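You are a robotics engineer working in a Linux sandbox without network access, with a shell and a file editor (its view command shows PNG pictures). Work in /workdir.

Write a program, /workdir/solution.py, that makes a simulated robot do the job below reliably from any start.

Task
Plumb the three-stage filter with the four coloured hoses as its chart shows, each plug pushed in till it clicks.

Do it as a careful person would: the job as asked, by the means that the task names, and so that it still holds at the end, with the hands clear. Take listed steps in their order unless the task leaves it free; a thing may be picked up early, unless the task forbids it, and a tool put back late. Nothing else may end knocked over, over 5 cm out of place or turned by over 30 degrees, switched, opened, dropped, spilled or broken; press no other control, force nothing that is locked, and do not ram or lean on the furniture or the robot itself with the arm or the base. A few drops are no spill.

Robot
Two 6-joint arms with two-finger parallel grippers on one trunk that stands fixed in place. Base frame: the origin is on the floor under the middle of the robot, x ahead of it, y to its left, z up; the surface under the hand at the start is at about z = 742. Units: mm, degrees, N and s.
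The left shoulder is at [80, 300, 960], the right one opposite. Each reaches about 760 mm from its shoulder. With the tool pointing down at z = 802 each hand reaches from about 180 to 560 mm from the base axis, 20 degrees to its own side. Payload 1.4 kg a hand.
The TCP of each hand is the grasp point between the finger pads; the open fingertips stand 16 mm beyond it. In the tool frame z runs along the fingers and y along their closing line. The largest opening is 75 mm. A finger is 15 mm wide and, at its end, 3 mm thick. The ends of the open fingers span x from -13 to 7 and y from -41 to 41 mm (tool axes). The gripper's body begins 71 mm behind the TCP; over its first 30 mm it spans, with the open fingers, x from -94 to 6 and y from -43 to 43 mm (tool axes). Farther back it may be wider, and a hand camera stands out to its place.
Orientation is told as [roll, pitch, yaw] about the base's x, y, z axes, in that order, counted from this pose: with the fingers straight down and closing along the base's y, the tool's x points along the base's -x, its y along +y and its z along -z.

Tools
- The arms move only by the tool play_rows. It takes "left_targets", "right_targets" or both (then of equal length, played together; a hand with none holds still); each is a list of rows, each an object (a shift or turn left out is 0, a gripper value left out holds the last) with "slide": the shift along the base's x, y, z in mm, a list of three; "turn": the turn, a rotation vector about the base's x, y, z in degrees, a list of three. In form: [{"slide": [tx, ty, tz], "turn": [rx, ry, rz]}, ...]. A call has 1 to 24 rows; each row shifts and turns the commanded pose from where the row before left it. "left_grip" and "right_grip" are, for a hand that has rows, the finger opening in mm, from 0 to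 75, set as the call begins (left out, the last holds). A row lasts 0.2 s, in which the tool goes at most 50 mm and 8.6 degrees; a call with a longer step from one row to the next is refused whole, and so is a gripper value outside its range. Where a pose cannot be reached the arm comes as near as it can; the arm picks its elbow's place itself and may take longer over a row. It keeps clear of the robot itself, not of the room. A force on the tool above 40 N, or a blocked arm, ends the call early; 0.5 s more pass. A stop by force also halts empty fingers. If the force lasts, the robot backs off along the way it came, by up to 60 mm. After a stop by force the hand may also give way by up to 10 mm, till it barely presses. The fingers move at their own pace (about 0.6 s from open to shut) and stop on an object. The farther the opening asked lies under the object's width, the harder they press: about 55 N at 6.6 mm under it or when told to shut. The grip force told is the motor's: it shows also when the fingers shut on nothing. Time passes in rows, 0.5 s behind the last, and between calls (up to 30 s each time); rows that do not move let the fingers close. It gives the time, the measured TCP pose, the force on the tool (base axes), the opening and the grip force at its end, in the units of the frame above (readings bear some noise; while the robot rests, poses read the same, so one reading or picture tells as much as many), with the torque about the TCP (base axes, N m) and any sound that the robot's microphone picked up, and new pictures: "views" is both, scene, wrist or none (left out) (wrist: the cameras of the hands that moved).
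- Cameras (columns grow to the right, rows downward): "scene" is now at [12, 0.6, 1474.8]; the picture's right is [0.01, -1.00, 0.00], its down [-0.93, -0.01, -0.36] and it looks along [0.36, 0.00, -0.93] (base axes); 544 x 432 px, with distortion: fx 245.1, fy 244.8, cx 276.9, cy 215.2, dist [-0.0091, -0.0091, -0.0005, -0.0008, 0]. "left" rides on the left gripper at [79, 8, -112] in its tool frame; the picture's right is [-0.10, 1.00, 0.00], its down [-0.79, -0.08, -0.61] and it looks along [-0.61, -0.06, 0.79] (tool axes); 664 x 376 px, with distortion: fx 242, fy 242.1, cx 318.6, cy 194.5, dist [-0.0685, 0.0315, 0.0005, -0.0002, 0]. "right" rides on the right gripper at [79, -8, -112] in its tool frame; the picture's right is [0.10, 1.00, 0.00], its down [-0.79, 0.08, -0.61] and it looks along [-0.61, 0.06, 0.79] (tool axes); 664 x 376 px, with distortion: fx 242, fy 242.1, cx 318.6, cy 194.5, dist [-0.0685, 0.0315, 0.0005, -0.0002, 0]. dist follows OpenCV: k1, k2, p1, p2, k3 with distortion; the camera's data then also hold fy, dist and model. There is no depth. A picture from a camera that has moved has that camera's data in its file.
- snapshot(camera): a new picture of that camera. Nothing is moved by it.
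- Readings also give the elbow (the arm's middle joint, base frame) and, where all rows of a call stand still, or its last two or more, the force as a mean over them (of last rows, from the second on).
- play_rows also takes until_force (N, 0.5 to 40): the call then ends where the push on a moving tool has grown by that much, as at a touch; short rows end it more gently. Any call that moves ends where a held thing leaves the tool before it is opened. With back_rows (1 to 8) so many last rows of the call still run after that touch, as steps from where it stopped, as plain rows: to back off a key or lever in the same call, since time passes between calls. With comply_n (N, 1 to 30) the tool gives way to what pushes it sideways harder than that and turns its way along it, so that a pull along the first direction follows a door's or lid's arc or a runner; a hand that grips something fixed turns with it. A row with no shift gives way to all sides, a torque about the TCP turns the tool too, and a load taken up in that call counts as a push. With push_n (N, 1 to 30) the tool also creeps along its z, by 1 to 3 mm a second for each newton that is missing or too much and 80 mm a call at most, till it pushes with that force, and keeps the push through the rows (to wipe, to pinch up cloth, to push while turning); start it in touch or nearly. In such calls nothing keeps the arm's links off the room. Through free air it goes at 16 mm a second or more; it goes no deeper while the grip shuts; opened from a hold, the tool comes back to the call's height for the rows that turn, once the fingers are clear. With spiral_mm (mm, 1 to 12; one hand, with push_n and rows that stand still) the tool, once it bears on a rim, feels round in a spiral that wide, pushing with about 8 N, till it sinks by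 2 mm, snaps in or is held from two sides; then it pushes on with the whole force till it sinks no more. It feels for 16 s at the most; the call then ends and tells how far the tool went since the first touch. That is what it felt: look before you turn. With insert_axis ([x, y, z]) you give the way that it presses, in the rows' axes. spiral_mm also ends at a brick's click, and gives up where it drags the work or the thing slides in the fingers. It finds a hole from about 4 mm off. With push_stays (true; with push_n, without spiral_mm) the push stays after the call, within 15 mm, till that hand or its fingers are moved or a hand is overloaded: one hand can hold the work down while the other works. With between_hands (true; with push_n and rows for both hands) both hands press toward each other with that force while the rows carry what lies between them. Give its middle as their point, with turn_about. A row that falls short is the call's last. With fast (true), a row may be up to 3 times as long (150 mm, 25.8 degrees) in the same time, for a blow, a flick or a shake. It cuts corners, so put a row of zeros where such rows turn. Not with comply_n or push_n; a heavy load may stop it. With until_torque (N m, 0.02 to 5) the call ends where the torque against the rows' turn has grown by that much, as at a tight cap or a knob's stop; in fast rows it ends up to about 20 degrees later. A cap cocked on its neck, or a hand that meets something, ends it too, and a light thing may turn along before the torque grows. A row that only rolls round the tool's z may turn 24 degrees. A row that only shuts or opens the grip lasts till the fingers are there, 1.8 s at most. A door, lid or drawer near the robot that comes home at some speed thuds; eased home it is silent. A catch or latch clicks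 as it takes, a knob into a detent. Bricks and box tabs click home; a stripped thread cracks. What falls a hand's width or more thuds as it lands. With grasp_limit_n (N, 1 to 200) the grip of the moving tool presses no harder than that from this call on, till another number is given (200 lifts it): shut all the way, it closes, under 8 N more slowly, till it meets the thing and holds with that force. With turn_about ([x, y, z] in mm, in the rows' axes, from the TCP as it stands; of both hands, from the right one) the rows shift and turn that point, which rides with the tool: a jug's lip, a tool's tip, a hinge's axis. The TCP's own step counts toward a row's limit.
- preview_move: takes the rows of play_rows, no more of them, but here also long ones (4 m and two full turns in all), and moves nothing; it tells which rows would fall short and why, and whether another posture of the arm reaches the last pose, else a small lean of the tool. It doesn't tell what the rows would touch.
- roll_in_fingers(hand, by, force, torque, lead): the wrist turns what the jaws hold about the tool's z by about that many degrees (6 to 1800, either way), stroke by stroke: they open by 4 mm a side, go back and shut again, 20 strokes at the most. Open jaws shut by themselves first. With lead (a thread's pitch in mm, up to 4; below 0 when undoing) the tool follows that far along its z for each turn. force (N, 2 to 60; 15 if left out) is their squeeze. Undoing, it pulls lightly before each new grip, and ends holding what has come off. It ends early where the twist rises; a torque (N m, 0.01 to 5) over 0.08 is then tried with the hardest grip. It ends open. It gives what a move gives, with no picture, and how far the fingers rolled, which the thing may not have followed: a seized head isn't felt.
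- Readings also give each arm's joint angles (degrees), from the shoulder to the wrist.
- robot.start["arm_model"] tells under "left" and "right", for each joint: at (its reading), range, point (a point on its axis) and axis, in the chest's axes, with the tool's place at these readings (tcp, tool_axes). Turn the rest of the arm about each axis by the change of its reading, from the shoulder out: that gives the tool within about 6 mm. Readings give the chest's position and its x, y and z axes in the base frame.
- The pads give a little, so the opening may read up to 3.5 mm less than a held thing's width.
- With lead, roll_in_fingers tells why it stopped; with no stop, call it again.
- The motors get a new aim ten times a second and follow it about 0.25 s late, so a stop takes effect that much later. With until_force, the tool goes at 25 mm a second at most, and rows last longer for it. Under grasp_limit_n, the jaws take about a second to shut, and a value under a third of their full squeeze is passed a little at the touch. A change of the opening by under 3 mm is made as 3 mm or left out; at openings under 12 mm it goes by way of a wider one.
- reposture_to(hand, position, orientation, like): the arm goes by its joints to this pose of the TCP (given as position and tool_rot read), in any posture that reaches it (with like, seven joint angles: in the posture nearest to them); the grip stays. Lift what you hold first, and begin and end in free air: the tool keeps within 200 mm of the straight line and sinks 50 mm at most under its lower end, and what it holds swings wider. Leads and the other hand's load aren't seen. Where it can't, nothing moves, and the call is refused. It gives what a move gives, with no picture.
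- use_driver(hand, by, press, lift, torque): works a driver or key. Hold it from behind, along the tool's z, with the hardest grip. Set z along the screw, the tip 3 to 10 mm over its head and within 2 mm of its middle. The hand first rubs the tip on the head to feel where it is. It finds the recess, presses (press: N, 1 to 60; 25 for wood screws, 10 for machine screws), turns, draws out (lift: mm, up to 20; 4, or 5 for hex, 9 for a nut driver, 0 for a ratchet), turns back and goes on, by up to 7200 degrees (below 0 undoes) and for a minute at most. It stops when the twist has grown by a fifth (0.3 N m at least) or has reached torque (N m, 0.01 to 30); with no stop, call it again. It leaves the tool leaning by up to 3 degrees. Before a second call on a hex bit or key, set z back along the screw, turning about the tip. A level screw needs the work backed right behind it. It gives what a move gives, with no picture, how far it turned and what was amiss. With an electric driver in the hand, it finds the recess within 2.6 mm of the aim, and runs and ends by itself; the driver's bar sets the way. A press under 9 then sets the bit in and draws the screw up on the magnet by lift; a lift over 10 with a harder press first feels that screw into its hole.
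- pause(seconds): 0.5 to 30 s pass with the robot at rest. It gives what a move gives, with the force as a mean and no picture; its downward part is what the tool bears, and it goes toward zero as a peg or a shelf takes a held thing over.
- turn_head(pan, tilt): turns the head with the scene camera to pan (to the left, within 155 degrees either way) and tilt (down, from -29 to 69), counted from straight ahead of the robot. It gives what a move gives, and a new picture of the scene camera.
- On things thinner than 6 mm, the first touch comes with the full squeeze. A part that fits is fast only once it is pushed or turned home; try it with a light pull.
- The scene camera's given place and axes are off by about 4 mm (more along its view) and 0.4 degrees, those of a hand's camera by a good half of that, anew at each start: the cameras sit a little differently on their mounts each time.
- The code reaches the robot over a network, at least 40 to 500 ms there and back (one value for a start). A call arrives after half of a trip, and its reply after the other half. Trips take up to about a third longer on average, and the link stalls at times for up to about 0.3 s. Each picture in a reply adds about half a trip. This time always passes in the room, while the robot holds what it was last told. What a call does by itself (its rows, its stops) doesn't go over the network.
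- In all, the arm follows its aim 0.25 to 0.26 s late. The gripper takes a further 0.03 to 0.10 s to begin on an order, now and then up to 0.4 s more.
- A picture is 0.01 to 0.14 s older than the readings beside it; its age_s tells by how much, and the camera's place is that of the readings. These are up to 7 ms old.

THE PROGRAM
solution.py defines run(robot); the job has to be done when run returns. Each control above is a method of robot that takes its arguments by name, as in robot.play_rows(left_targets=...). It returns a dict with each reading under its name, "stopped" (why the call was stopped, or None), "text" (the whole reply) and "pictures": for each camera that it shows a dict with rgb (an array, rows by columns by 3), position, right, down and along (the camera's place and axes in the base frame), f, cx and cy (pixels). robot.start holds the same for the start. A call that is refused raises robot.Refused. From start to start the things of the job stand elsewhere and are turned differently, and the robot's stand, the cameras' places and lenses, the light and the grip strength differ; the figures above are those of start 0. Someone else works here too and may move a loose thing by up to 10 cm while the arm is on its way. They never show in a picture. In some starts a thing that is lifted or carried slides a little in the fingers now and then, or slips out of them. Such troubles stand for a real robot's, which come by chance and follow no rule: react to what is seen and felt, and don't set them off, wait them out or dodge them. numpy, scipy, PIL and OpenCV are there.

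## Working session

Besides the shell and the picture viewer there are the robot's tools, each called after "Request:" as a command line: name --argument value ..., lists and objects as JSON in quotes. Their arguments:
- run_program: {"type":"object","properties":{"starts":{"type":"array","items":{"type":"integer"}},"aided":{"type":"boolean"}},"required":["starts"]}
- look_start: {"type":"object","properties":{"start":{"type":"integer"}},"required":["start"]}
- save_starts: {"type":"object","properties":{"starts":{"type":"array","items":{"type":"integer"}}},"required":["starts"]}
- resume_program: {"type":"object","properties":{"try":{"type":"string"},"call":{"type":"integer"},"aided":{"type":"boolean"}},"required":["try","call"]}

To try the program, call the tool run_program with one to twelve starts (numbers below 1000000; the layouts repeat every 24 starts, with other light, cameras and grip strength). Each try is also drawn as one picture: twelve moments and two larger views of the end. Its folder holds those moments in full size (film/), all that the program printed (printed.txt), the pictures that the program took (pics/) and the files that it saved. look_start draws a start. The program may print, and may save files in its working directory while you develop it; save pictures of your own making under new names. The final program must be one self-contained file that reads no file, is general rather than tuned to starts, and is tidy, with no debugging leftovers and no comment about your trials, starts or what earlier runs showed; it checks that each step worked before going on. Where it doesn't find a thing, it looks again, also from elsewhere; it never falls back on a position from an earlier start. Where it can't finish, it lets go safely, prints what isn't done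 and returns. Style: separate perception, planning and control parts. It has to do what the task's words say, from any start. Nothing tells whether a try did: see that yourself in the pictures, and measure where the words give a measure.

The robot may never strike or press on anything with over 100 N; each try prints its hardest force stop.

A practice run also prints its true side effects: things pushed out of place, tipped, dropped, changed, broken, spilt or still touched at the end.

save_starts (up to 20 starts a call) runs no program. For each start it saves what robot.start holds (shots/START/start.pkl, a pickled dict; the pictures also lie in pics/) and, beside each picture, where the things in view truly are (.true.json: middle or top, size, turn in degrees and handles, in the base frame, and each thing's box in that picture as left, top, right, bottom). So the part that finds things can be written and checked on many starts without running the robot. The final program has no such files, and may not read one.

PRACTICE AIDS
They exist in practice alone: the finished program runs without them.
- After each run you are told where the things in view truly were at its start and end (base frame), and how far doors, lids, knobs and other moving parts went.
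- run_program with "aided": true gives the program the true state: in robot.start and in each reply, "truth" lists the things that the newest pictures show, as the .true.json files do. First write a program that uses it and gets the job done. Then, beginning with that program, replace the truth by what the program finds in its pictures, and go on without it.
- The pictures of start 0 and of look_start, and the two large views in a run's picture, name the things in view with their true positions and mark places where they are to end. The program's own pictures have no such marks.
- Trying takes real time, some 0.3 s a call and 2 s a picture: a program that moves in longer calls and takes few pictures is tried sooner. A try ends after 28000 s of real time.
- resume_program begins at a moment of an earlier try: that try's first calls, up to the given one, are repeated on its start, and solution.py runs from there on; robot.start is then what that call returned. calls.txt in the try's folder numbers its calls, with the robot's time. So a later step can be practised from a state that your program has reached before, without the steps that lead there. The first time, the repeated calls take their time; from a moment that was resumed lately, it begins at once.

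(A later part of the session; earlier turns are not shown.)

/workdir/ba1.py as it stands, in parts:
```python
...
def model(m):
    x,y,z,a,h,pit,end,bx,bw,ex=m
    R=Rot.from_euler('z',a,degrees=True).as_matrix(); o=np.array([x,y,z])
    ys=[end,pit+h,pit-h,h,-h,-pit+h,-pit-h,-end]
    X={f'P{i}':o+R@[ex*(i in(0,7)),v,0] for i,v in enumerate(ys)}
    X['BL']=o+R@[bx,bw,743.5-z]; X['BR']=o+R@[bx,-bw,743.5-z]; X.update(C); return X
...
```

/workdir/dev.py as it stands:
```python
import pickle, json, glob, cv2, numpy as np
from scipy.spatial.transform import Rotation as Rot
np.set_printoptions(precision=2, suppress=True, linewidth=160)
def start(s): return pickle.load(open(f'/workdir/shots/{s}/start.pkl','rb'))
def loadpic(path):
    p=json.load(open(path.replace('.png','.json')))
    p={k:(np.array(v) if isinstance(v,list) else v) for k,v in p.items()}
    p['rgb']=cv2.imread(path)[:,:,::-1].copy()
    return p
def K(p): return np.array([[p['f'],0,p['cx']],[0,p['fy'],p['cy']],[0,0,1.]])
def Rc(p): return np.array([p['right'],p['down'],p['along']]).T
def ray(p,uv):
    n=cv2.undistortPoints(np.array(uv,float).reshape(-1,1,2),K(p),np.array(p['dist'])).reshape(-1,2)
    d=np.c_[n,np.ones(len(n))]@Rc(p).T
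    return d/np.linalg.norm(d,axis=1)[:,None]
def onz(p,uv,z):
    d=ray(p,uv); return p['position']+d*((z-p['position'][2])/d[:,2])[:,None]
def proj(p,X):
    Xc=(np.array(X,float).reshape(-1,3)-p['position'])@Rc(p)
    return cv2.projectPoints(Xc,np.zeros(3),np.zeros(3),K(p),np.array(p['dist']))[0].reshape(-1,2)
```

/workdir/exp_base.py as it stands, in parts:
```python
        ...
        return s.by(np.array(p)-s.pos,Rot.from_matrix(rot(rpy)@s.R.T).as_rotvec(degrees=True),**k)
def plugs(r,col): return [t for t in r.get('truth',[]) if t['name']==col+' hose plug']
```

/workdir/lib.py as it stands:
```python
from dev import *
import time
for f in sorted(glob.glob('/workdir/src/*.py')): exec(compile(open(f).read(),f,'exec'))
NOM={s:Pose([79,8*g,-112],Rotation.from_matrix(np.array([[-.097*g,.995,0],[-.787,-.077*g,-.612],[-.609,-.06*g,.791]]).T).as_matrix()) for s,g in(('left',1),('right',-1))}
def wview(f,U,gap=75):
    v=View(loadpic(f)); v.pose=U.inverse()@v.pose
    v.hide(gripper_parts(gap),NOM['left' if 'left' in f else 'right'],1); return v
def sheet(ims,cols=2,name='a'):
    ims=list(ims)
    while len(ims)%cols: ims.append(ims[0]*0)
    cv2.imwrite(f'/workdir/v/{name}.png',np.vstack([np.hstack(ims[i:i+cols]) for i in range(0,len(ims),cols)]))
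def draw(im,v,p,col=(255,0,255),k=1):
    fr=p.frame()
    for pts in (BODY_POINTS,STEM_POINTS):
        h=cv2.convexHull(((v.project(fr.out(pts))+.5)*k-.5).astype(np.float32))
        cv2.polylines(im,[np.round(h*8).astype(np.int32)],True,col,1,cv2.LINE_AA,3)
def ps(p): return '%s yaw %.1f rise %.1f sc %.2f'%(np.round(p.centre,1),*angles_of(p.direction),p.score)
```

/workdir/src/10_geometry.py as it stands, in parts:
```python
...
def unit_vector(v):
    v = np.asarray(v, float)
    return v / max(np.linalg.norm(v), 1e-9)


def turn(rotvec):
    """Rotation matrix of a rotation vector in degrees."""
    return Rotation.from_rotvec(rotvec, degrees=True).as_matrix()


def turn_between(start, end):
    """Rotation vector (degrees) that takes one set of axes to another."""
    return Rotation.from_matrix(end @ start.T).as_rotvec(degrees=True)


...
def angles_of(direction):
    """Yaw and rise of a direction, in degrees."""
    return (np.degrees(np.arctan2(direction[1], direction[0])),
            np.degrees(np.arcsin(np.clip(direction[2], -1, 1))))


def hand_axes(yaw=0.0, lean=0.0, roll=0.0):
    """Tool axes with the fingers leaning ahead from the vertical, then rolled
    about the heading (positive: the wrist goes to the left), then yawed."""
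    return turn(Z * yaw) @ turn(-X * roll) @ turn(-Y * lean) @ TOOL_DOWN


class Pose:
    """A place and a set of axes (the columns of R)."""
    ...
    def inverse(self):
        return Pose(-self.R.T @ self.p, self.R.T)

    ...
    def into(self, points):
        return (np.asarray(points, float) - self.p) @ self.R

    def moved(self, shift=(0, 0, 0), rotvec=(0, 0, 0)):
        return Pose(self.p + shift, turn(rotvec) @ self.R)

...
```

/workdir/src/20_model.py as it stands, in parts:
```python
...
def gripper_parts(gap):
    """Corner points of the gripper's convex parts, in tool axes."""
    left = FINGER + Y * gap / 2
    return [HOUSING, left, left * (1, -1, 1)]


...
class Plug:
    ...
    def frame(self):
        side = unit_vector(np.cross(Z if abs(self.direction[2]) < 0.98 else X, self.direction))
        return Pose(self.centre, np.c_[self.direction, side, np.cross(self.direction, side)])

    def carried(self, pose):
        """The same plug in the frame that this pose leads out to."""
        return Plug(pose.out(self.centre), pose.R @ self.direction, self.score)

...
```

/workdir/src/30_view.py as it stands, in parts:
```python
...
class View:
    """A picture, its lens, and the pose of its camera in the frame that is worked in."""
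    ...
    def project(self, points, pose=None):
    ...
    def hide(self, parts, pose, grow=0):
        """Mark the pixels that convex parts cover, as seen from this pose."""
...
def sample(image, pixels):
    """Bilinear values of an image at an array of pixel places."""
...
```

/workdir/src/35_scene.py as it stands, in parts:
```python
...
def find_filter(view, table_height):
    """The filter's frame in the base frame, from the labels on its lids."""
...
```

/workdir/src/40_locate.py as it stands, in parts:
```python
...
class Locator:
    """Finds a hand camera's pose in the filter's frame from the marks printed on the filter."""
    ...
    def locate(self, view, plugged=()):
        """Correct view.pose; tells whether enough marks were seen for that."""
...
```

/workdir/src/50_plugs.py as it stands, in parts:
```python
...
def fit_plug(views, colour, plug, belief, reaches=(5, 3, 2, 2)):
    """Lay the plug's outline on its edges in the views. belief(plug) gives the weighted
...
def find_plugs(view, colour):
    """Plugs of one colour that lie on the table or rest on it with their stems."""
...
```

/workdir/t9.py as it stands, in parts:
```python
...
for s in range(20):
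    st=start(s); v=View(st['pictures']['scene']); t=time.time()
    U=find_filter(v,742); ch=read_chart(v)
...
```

View /workdir/v/a.png

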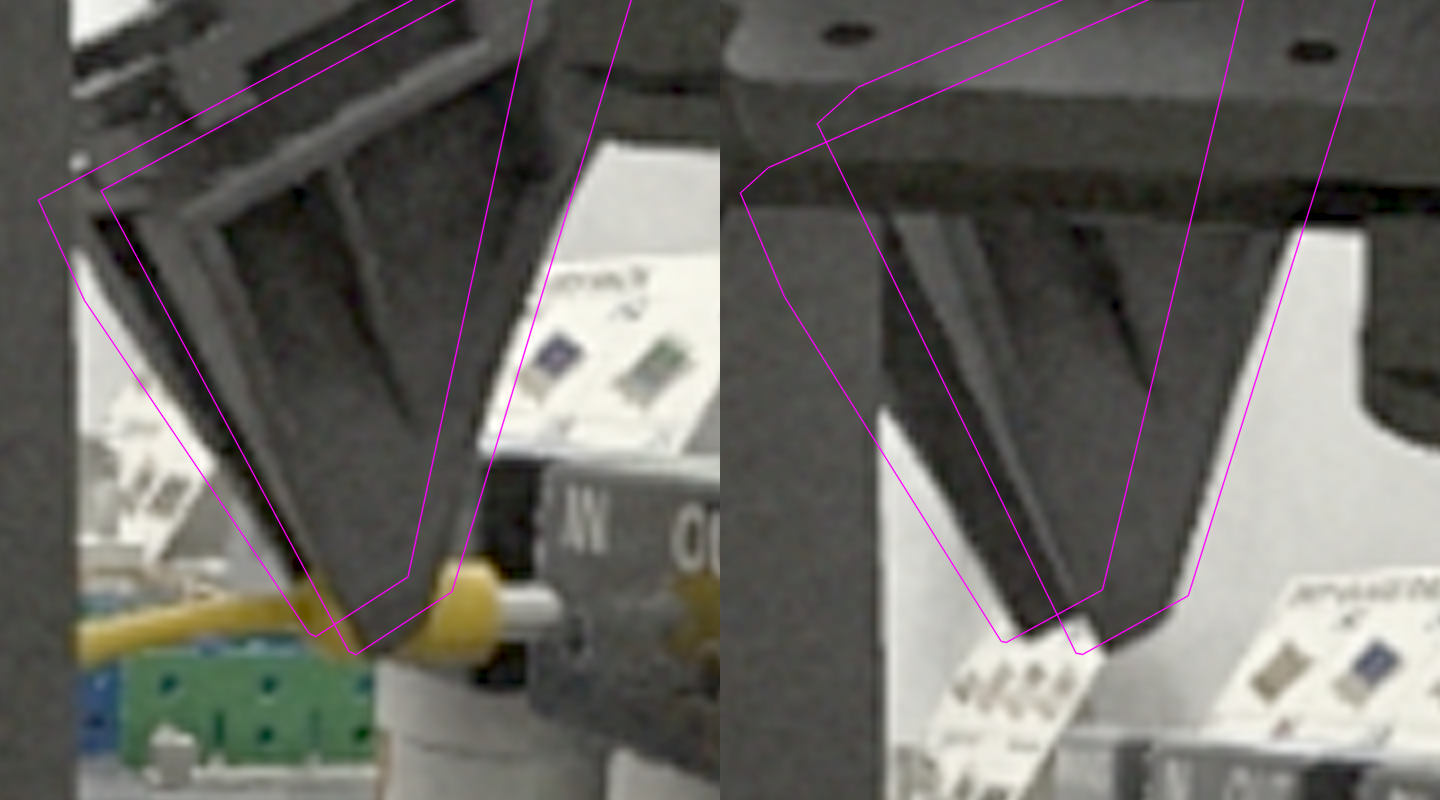

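```bash
cd /workdir && cat > t11.py <<'E'
from lib import *
import matplotlib; matplotlib.use('Agg')
E
python t11.py 2>&1 | tail -1
cat > t11.py <<'E'
from lib import *
out=[]
for s in range(20):
    st=start(s); v=View(st['pictures']['scene']); U=find_filter(v,742)
    g=np.stack(np.meshgrid(np.arange(340,-340,-1.5),np.arange(30,-350,-1.5)),-1)
    P=U.out(np.dstack([g[...,1],g[...,0],np.full(g.shape[:2],TABLE_Z+4)]))
    im=sample(v.rgb,v.project(P))[:,:,::-1].copy(); im=np.clip(255*(im/255.)**.7,0,255).astype(np.uint8)
    T={}
    for cam in ('scene','left','right'):
        for t in json.load(open(f'shots/{s}/pics/000_{cam}.true.json'))['things']:
            if 'hose plug' in t['name']: T[tuple(t['centre'])]=t
    print(s,np.round(U.p[:2]),' '.join('%s(%d,%d,%d)'%(t['name'][0],*U.into(t['centre'])[:2],(t['yaw']%180)-90) for t in sorted(T.values(),key=lambda t:-t['centre'][1])))
    cv2.putText(im,str(s),(5,20),0,.7,(255,0,255),2); out.append(im)
sheet(out,4)
E
python t11.py
```

```text
ModuleNotFoundError: No module named 'matplotlib'
0 [424. 110.] y(-61,221,5) y(-55,190,20) b(-74,112,-25) b(-90,65,-20) r(-96,-12,4) r(-91,-72,4) g(-50,-199,-35) g(-84,-248,-35)
1 [473. -92.] y(-77,199,-7) y(-82,139,-6) b(-68,85,-3) b(-71,25,-2) r(-86,-15,16) r(-66,-72,16) g(-111,-133,-5) g(-115,-184,-2)
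2 [476.  10.] y(-88,194,-6) y(-93,134,-6) b(-116,62,0) b(-115,2,0) r(-61,-31,2) r(-58,-91,2) g(-140,-136,-7) g(-146,-195,-7)
3 [478.  59.] y(-96,187,31) y(-65,136,31) b(-100,77,18) b(-82,19,18) r(-106,-51,25) r(-81,-105,25) g(-57,-173,0) g(-57,-233,0)
4 [480.   9.] y(-139,199,3) y(-135,139,3) b(-128,69,8) b(-120,10,8) r(-69,-31,5) r(-65,-91,5) g(-102,-191,34) g(-68,-241,34)
5 [484.  61.] y(-61,188,-1) y(-63,128,-1) b(-119,55,-19) b(-138,0,-19) r(-54,-23,5) r(-54,-82,6) g(-139,-177,-43) g(-146,-194,-23)
6 [477.  16.] y(-159,239,33) y(-136,212,45) b(-69,87,-19) b(-76,50,-9) r(-110,-11,-14) r(-124,-70,-13) g(-67,-142,-1) g(-67,-202,-1)
7 [474. -38.] y(-151,203,12) y(-138,144,12) b(-75,79,-15) b(-89,21,-14) r(-84,-35,-21) r(-105,-91,-21) g(-47,-140,-12) g(-59,-198,-12)
8 [472.   9.] y(-103,215,-21) y(-124,159,-21) b(-53,94,-1) b(-50,75,17) r(-97,-36,-54) r(-124,-60,-43) g(-61,-196,-33) g(-94,-246,-33)
9 [478.  55.] y(-187,201,37) y(-172,180,54) b(-130,67,-28) b(-175,2,-37) r(-56,-27,-5) r(-63,-87,-5) g(-94,-145,-26) g(-122,-198,-26)
10 [479.  14.] y(-100,192,9) y(-90,133,9) b(-117,54,1) b(-113,-5,1) r(-111,-44,-9) r(-122,-103,-9) g(-122,-163,4) g(-117,-222,4)
11 [468.  16.] y(-101,201,28) y(-90,180,46) b(-62,63,-25) b(-89,6,-25) r(-75,-22,-21) r(-97,-78,-21) g(-99,-139,-35) g(-133,-187,-35)
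12 [475. 110.] y(-89,234,-6) y(-95,175,-6) b(-107,90,-11) b(-119,31,-11) r(-59,-45,11) r(-48,-96,14) g(-105,-157,-46) g(-122,-182,-33)
13 [475.  19.] y(-125,197,2) y(-122,137,2) b(-71,67,-16) b(-88,9,-16) r(-111,-52,-3) r(-115,-94,5) g(-53,-166,-25) g(-77,-221,-24)
14 [468.  13.] y(-63,188,-19) y(-82,131,-19) b(-40,90,4) b(-36,30,4) r(-97,-12,12) r(-84,-71,12) g(-50,-142,-1) g(-51,-202,-1)
15 [477. -35.] y(-128,183,-12) y(-142,125,-12) b(-97,76,-13) b(-110,18,-13) r(-76,-26,4) r(-73,-86,4) g(-98,-125,6) g(-93,-184,6)
16 [476.  17.] y(-130,218,14) y(-115,160,13) b(-96,98,-10) b(-109,39,-11) r(-84,-13,-3) r(-87,-73,-3) g(-78,-189,24) g(-53,-244,24)
17 [475. 116.] y(-95,202,15) y(-79,144,15) b(-92,89,5) b(-87,29,5) r(-73,-38,-14) r(-88,-96,-14) g(-66,-152,-6) g(-72,-212,-6)
18 [467.  17.] y(-44,233,-16) y(-61,176,-16) b(-90,75,6) b(-84,16,6) r(-85,-38,-14) r(-99,-97,-14) g(-93,-151,22) g(-71,-207,22)
19 [480. -83.] y(-115,191,-17) b(-53,148,-7) y(-146,116,-26) b(-57,88,-5) r(-133,31,54) r(-82,-6,54) g(-64,-157,-17) g(-69,-201,-9)
```

View /workdir/v/a.png

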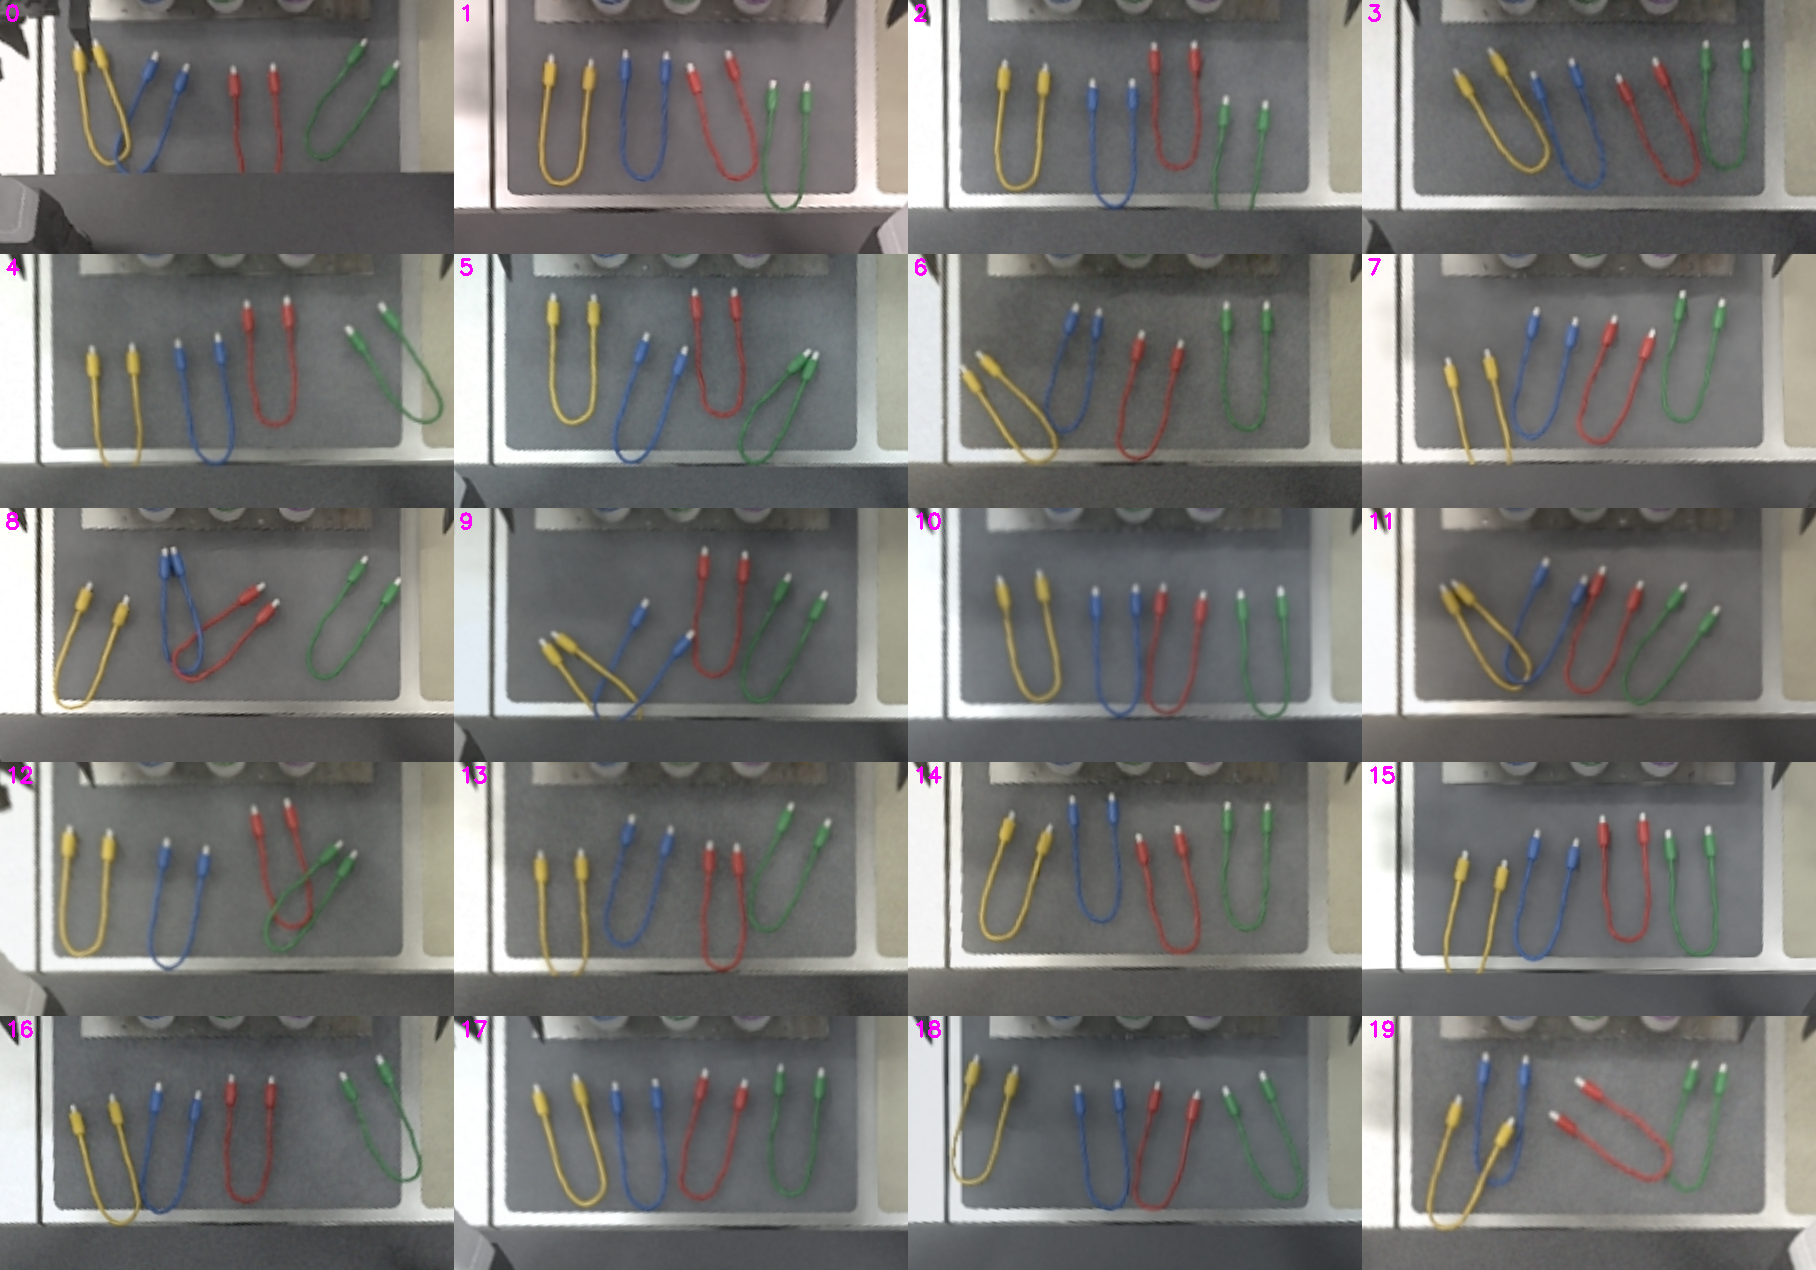

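```bash
cd /workdir && cat > src/60_arm.py <<'E'
# ---------------------------------------------------------------- control: one arm

JOINT_STIFFNESS = np.array([80, 80, 80, 10, 10, 10.0])      # N m per radian
JOINT_PRELOAD = np.array([0.9, 0.9, 0.9, 1.6, 1.6, 1.6])    # degrees; more than friction can hold back
BRISK, CAREFUL, SLOW = 35, 14, 5                            # mm a row
MOST_ROWS = 24


class Chain:
    """An arm's kinematics in the base frame."""

    def __init__(self, model, chest):
        self.moving = [k for k, (low, high) in enumerate(model['range']) if high > low]
        self.rest = np.array(model['at'])[self.moving]
        self.range = np.array(model['range'])[self.moving]
        self.points = chest.out(np.array(model['point'])[self.moving])
        self.axes = np.array([chest.R @ unit_vector(model['axis'][k]) for k in self.moving])
        self.tool = chest @ Pose(model['tcp'], Rotation.from_matrix(np.array(model['tool_axes']).T).as_matrix())

    def forward(self, joints):
        """The tool's pose and the Jacobian (mm and radians per radian)."""
        link, points, axes = Pose(np.zeros(3), np.eye(3)), [], []
        for point, axis, swing in zip(self.points, self.axes, turn(self.axes * (joints - self.rest)[:, None])):
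            points.append(link.out(point))
            axes.append(link.R @ axis)
            link = link @ Pose(point - swing @ point, swing)
        tool = link @ self.tool
        return tool, np.vstack([np.cross(axes, tool.p - points).T, np.transpose(axes)])

    def pose(self, joints):
        return self.forward(joints)[0]

    def solve(self, pose, joints):
        """Joint angles for a pose, found from the given ones; None where it is out of reach."""
        joints = np.array(joints, float)
        for _ in range(30):
            tool, jacobian = self.forward(joints)
            off = np.r_[pose.p - tool.p, np.radians(turn_between(tool.R, pose.R))]
            if np.abs(off[:3]).max() < 0.01 and np.abs(off[3:]).max() < 1e-4:
                return joints
            joints += np.clip(np.degrees(np.linalg.lstsq(jacobian, off, rcond=None)[0]), -15, 15)
        return None

    def margin(self, joints):
        return -1.0 if joints is None else min((joints - self.range[:, 0]).min(), (self.range[:, 1] - joints).min())

    def lead(self, joints, force):
        """How far the soft joints must be told to go on for the tool to push with this force."""
        return np.degrees(self.forward(joints)[1][:3].T @ force / 1000 / JOINT_STIFFNESS)


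class Arm:
    """Moves one hand in the filter's frame. The motors' readings are off, so every picture
    in which the filter is recognised renews a correction from read to true pose."""

    def __init__(self, robot, side):
        self.robot, self.side, start = robot, side, robot.start
        chest = Pose(start['chest position'], np.array(start['chest axes']).T)
        self.chain = Chain(start['arm_model'][side], chest)
        self.frame = Pose(np.zeros(3), np.eye(3))
        self.shift, self.twist = np.zeros(3), np.zeros(3)
        self.note(start)
        self.camera = self.read.inverse() @ View(start['pictures'][side]).pose

    def note(self, reply):
        reading = lambda name: reply[f'{self.side}_{name}']
        axes = Rotation.from_euler('xyz', reading('tool_rot'), degrees=True).as_matrix() @ TOOL_DOWN
        self.read = Pose(reading('position'), axes)
        self.joints = np.array(reading('joint angles'))[self.chain.moving]
        self.gap = reading('finger_gap')
        self.stopped, self.heard = reply.get('stopped'), str(reply.get('heard') or '')

    @property
    def pose(self):
        return (self.frame.inverse() @ self.read).moved(self.shift, self.twist)

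    def as_read(self, pose):
        return self.frame @ pose.moved(-self.shift, -self.twist)

    def joints_for(self, pose):
        return self.chain.solve(self.as_read(pose), self.joints)

    def picture(self):
        reply = self.robot.snapshot(camera=self.side)
        view = View(reply['pictures'][self.side], self.pose @ self.camera)
        view.hide(gripper_parts(self.gap), self.camera, 1)
        return view

    def correct(self, view):
        true, read = view.pose @ self.camera.inverse(), self.frame.inverse() @ self.read
        self.shift, self.twist = true.p - read.p, turn_between(read.R, true.R)

    def play(self, path, pace, grip=None, **options):
        """Shift the command by the steps of a path of base-frame poses. Tells whether it ran to its end."""
        rows = []
        for start, end in zip(path, path[1:]):
            slide, swing = end.p - start.p, turn_between(start.R, end.R)
            count = int(max(np.linalg.norm(slide) / pace, np.linalg.norm(swing) / min(pace / 3, 8)) + 1)
            rows += [dict(slide=(slide / count).tolist(), turn=(swing / count).tolist())] * count
        if grip is not None:
            options[f'{self.side}_grip'] = float(grip)
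        for first in range(0, len(rows), MOST_ROWS):
            self.note(self.robot.play_rows(**{f'{self.side}_targets': rows[first:first + MOST_ROWS]}, **options))
            if self.stopped:
                return False
        return True

    def move(self, *poses, pace=BRISK, grip=None):
        return self.play([self.read] + [self.as_read(pose) for pose in poses], pace, grip)

    def grip(self, opening, **options):
        return self.play([self.read, self.read], SLOW, opening, **options)

    def run_up(self, pose, way, back):
        """For each joint, the turn with which it comes to a pose along this way."""
        end, start = self.joints_for(pose), self.joints_for(pose.moved(-back * way))
        if end is None or start is None:
            return np.zeros(6)
        return np.where(end > start, 1, -1) * np.maximum(np.abs(end - start), JOINT_PRELOAD)

    def come_to(self, pose, run_up, pace=SLOW):
        """Move so that each joint ends its way turning as in run_up. Friction then holds the hand
        back alike each time, and a second call takes out what the first one left."""
        joints = self.joints_for(pose)
        if joints is None:
            return False
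        end = self.as_read(pose)
        start = self.chain.pose(joints - run_up)
        return self.play([self.read, start, start, end], pace)

    def pressing(self, force):
        """The command, from where the hand is, that pushes with this force (filter's axes)."""
        return self.chain.pose(self.joints + self.chain.lead(self.joints, self.frame.R @ force))

E
cat > devwrap.py <<'E'

np.set_printoptions(precision=1, suppress=True, linewidth=200)
def ps(p): return '%s yaw %.1f rise %.1f sc %.2f'%(np.round(p.centre,1),*angles_of(p.direction),p.score)
def trace(*a): print('   ',*[ps(x) if isinstance(x,Plug) else round(float(x),2) if isinstance(x,(float,np.floating)) else x for x in a])
class Spy:
    colour=None
    def __init__(s,robot): s.robot=robot; s.start=robot.start; s.Refused=robot.Refused; s.n=0; s.last=None
    def __getattr__(s,name):
        def call(**k):
            r=getattr(s.robot,name)(**k); s.n+=1; s.last=r
            side='left' if 'left_targets' in k or k.get('camera')=='left' else 'right'
            if name=='play_rows':
                g=lambda n:r[side+'_'+n]
                print(s.n,r['t'],side[0],len(k[side+'_targets']),g('position'),g('tool_rot'),'F',g('force'),'gap',g('finger_gap'),g('finger_force'),r['stopped'] or '',r.get('heard') or '', r['text'][-300:] if 'short' in r['text'] else '')
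            else:
                print(s.n,r.get('t'),name,k.get('camera',''),[(t['centre'],t['yaw'],t['tilt']) for t in r.get('truth',[]) if t['name']==f'{Spy.colour} hose plug'] or '',r.get('heard') or '')
            return r
        return call
E
cat > build.py <<'E'
import sys,glob,re
src=''.join(open(f).read() for f in sorted(glob.glob('/workdir/src/*.py')))
mode=sys.argv[1]
if mode=='final':
    src=''.join(l for l in src.splitlines(True) if not l.strip().startswith(('trace(','Spy.')))
    src=src.rstrip()+'\n'
else:
    src+=open('/workdir/devwrap.py').read()
    src+=open(mode).read() if mode!='dev' else '\n_run=run\ndef run(robot): _run(Spy(robot))\n'
open('/workdir/solution.py','w').write(src); compile(src,'solution.py','exec'); print(len(src.splitlines()),'lines')
E
cat > e1.py <<'E'
PINCH=np.array([-1,0,9.]); GRASP_AT=-11
L=Locator()
def look(arm,plugged=()):
    v=arm.picture(); ok=L.locate(v,plugged)
    if ok: arm.correct(v)
    trace('look',ok,len(v.marks),arm.shift,arm.twist); return v
def grasp_pose(p,lean=35,roll=0):
    R=hand_axes(angles_of(p.direction)[0],lean,roll); return Pose(p.at(GRASP_AT)-R@PINCH,R)
def held_fit(arm,v,colour,g):
    tool=v.pose@arm.camera.inverse(); G=g.carried(tool); v.hidden[:]=False
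    sight=unit_vector(G.at(TIP)-v.pose.p)
    def belief(p):
        d=tool.R.T@p.direction; e=p.at(TIP)-G.at(TIP)
        return np.r_[e/5,(e@sight)/.2,d[1]/0.03,(p.direction-G.direction)/0.05]
    return fit_plug([v],colour,G,belief,(6,4,3,2,2)).carried(tool.inverse())
def hand_for(held,tip,roll=0):
    d=held.direction; lean=np.degrees(np.arctan2(d[2],-d[0])); R=hand_axes(0,lean,roll)
    R=turn(np.degrees(np.cross(R@d,X)))@R
    return Pose(tip-R@held.at(TIP),R)
def do(arm,colour,port,near):
    Spy.colour=colour
    arm.move(Pose([-150,near[1],30],hand_axes(0,30)),grip=40); look(arm)
    v=look(arm); P=find_plugs(v,colour); [trace(p.carried(arm.frame)) for p in P]
    p=min(P,key=lambda p:np.linalg.norm(p.centre[:2]-near))
    g=grasp_pose(p); arm.move(g.moved(Z*70)); ru=arm.run_up(g,-Z,20)
    arm.come_to(g.moved(Z*25),ru,CAREFUL)
    v=look(arm); p=min(find_plugs(v,colour),key=lambda q:np.linalg.norm(q.centre-p.centre)); trace(p.carried(arm.frame))
    g=grasp_pose(p); trace('off',arm.pose.p-g.p,turn_between(g.R,arm.pose.R))
    arm.come_to(g.moved(-Z),ru); trace('off',arm.pose.p-g.p,turn_between(g.R,arm.pose.R))
    arm.grip(0); v=look(arm); trace('off',arm.pose.p-g.p,turn_between(g.R,arm.pose.R))
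    held=p.carried(arm.pose.inverse()); trace('held0',held.centre,held.direction*100)
    held=held_fit(arm,v,colour,held); trace('held',held.centre,held.direction*100,held.carried(arm.frame@arm.pose))
    arm.move(arm.pose.moved(Z*50),pace=CAREFUL)
    P=np.array([0,PORT_Y[port],0.])
    arm.move(hand_for(held,P-X*60),hand_for(held,P-X*25),pace=CAREFUL*1.5)
    ru=arm.run_up(hand_for(held,P),X,12)
    def see(tag):
        nonlocal held
        v=look(arm); h=held_fit(arm,v,colour,held); w=h.carried(arm.pose)
        trace(tag,'tip',w.at(TIP)-P,w.carried(arm.frame),'held',h.at(TIP),h.direction*100); return h,w
    held,w=see('far')
    for i in range(4):
        arm.come_to(hand_for(held,P-X*5),ru); held,w=see('near')
        if np.linalg.norm((w.at(TIP)-P)[1:])<.6: break
    arm.move(arm.pose.moved(X*12),pace=2); see('in7')
    arm.move(arm.pose.moved(X*7),pace=2); see('in14')
    j0=arm.joints.copy(); last=arm.chain.pose(j0)
    for F in (2,4,6,8,10,12,14,16,18):
        nxt=arm.chain.pose(j0+arm.chain.lead(j0,X*F)); arm.play([last,nxt],SLOW*2); last=nxt; h=arm.heard; see(f'F{F}')
        if 'click' in h or arm.stopped: break
    arm.play([last,arm.chain.pose(j0).moved(-X*3)],CAREFUL); see('free')
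    arm.grip(35); look(arm)
    arm.move(arm.pose.moved([-20,0,50]),pace=CAREFUL); look(arm)
    arm.move(Pose([-150,300 if arm.side=='left' else -300,70],hand_axes(0,30)))
def run(robot):
    robot=Spy(robot); A={s:Arm(robot,s) for s in('left','right')}
    U=find_filter(View(robot.start['pictures']['scene']),742); trace(U.p)
    for s,a in A.items():
        a.move(Pose([320,330 if s=='left' else -330,935],hand_axes(0,30))); a.frame=U
    do(A['left'],'yellow',3,[-130,140])
    do(A['right'],'green',6,[-100,-190])
E
python build.py e1.py
```

```text
885 lines
```

Request:
run_program --starts '[4]' --aided true

```text
start 4: the program ran to its end; ended at 116 s after 98 calls; force stops 1, the hardest at 40 N; side effects: none; picture: runs/007_start4/film.png
truly, at the start (base frame, mm): red hose middle [316.0, -59.0, 746.0]; red hose plug middle [410.0, -22.0, 749.0], turned 95.0 degrees; red hose plug middle [414.0, -82.0, 749.0], turned 95.0 degrees; yellow hose middle [248.0, 174.0, 746.0]; yellow hose plug middle [343.0, 210.0, 749.0], turned 93.0 degrees; yellow hose plug middle [346.0, 150.0, 749.0], turned 93.0 degrees; green hose middle [312.0, -261.0, 746.0]; green hose plug middle [375.0, -182.0, 749.0], turned 124.0 degrees; green hose plug middle [409.0, -232.0, 749.0], turned 124.0 degrees; blue hose middle [261.0, 37.0, 746.0]; blue hose plug middle [352.0, 80.0, 749.0], turned 98.0 degrees; blue hose plug middle [360.0, 21.0, 749.0], turned 98.0 degrees; scaled disc middle [365.0, -375.0, 750.0], turned -90.0 degrees; knurled nut middle [425.0, -505.0, 890.0], turned -90.0 degrees; spray guard middle [425.0, -505.0, 872.0], turned -90.0 degrees; black disc middle [425.0, -505.0, 868.0], turned -90.0 degrees
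truly, at the end (base frame, mm): red hose middle [316.0, -59.0, 746.0]; red hose plug middle [410.0, -22.0, 749.0], turned 95.0 degrees; red hose plug middle [414.0, -82.0, 749.0], turned 95.0 degrees; yellow hose middle [344.0, 52.0, 818.0]; yellow hose plug middle [364.0, 162.0, 753.0], turned 164.0 degrees; yellow hose plug middle [462.0, 32.0, 869.0], turned 90.0 degrees; green hose middle [352.0, -137.0, 821.0]; green hose plug middle [463.0, -117.0, 869.0], turned 91.0 degrees; green hose plug middle [407.0, -221.0, 754.0], turned 38.0 degrees; blue hose middle [261.0, 37.0, 746.0]; blue hose plug middle [352.0, 80.0, 749.0], turned 98.0 degrees; blue hose plug middle [360.0, 21.0, 749.0], turned 98.0 degrees; scaled disc middle [365.0, -375.0, 750.0], turned -90.0 degrees; knurled nut middle [425.0, -505.0, 890.0], turned -90.0 degrees; spray guard middle [425.0, -505.0, 872.0], turned -90.0 degrees; black disc middle [425.0, -505.0, 868.0], turned -90.0 degrees
0.3 -0.3]
    F10 tip [6.6 0.2 0.2] [ 462.9 -118.2  870.5] yaw 0.3 rise -2.1 sc 0.68 held [-21.6  -0.1  32.3] [-78.8   0.1  61.6]
84 100.7 r 2 [457.8, -117.3, 880.4] [0.3, -36.4, 0.4] F [-19.5, -4.8, 2.5] gap 14.2 53.8   
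85 None snapshot right [([462.0, -117.0, 869.0], 91.0, 91), ([406.0, -221.0, 754.0], 38.0, 65)] 
    look True 17 [-8.5 -0.8  2.7] [-1.1  0.3 -0.2]
    F12 tip [7.1 0.3 0.4] [ 463.3 -118.2  870.3] yaw 0.5 rise -1.1 sc 0.77 held [-21.7  -0.   32.2] [-79.7   0.3  60.4]
86 102.5 r 2 [458.8, -117.4, 880.8] [0.3, -36.6, 0.3] F [-18.4, -2.7, 2.2] gap 14.2 53.9   
87 None snapshot right [([462.0, -117.0, 869.0], 91.0, 91), ([406.0, -221.0, 754.0], 38.0, 65)] 
    look True 17 [-9.2 -0.6  2.2] [-1.2  0.4 -0.2]
    F14 tip [7.4 0.1 0.2] [ 463.6 -118.3  870.3] yaw 0.4 rise -1.6 sc 0.66 held [-21.6  -0.2  32.3] [-79.1   0.3  61.2]
88 104.3 r 2 [460.0, -117.7, 880.7] [0.1, -36.7, 0.4] F [-21.9, -3.3, 3.2] gap 14.2 53.6   
89 None snapshot right [([462.0, -117.0, 869.0], 91.0, 91), ([407.0, -221.0, 754.0], 38.0, 65)] 
    look True 17 [-10.   -0.3   2.3] [-1.1  0.5 -0.1]
    F16 tip [7.8 0.2 0.1] [ 464.  -118.2  870.4] yaw 0.4 rise -2.0 sc 0.64 held [-21.5  -0.1  32.3] [-78.6   0.1  61.8]
90 106.0 r 2 [460.6, -117.8, 881.1] [0.2, -36.8, 0.2] F [-21.5, -0.6, 3.6] gap 14.2 53.7   
91 None snapshot right [([463.0, -117.0, 869.0], 91.0, 91), ([407.0, -221.0, 754.0], 38.0, 65)] 
    look True 17 [-10.4  -0.2   1.9] [-1.2  0.5  0. ]
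    F18 tip [8.  0.2 0.2] [ 464.2 -118.2  870.3] yaw 0.4 rise -1.6 sc 0.64 held [-21.6  -0.1  32.3] [-78.9   0.2  61.4]
92 109.4 r 10 [456.0, -116.2, 878.9] [0.6, -36.2, 0.4] F [-1.1, 0.3, 6.4] gap 14.2 53.9   
93 None snapshot right [([463.0, -117.0, 869.0], 91.0, 91), ([407.0, -221.0, 754.0], 38.0, 66)] 
    look True 15 [-5.7 -1.8  3.9] [-1.1 -0.3 -0.6]
    free tip [8.2 0.2 0.3] [ 464.4 -118.2  870.2] yaw 0.2 rise -1.1 sc 0.70 held [-21.7  -0.1  32.2] [-79.2   0.2  61. ]
94 111.2 r 1 [456.8, -116.1, 878.7] [0.9, -36.7, 0.2] F [0.0, 1.2, -0.6] gap 35.4 0.1   
95 None snapshot right [([463.0, -117.0, 869.0], 91.0, 91), ([407.0, -221.0, 754.0], 38.0, 66)] 
    look True 17 [-5.6 -1.5  3.5] [-1.1 -0.2 -0.6]
96 113.2 r 4 [440.4, -116.3, 924.8] [1.1, -36.9, -0.3] F [3.1, 1.0, -0.5] gap 35.4 0.1   
97 None snapshot right [([463.0, -117.0, 869.0], 91.0, 91), ([407.0, -221.0, 754.0], 38.0, 66)] 
    look True 17 [-5.  -3.3  2.7] [-1.1 -0.3 -0.9]
98 115.8 r 6 [333.8, -284.4, 944.0] [1.0, -30.4, -0.2] F [2.7, 2.0, 0.2] gap 35.4 0.0
```

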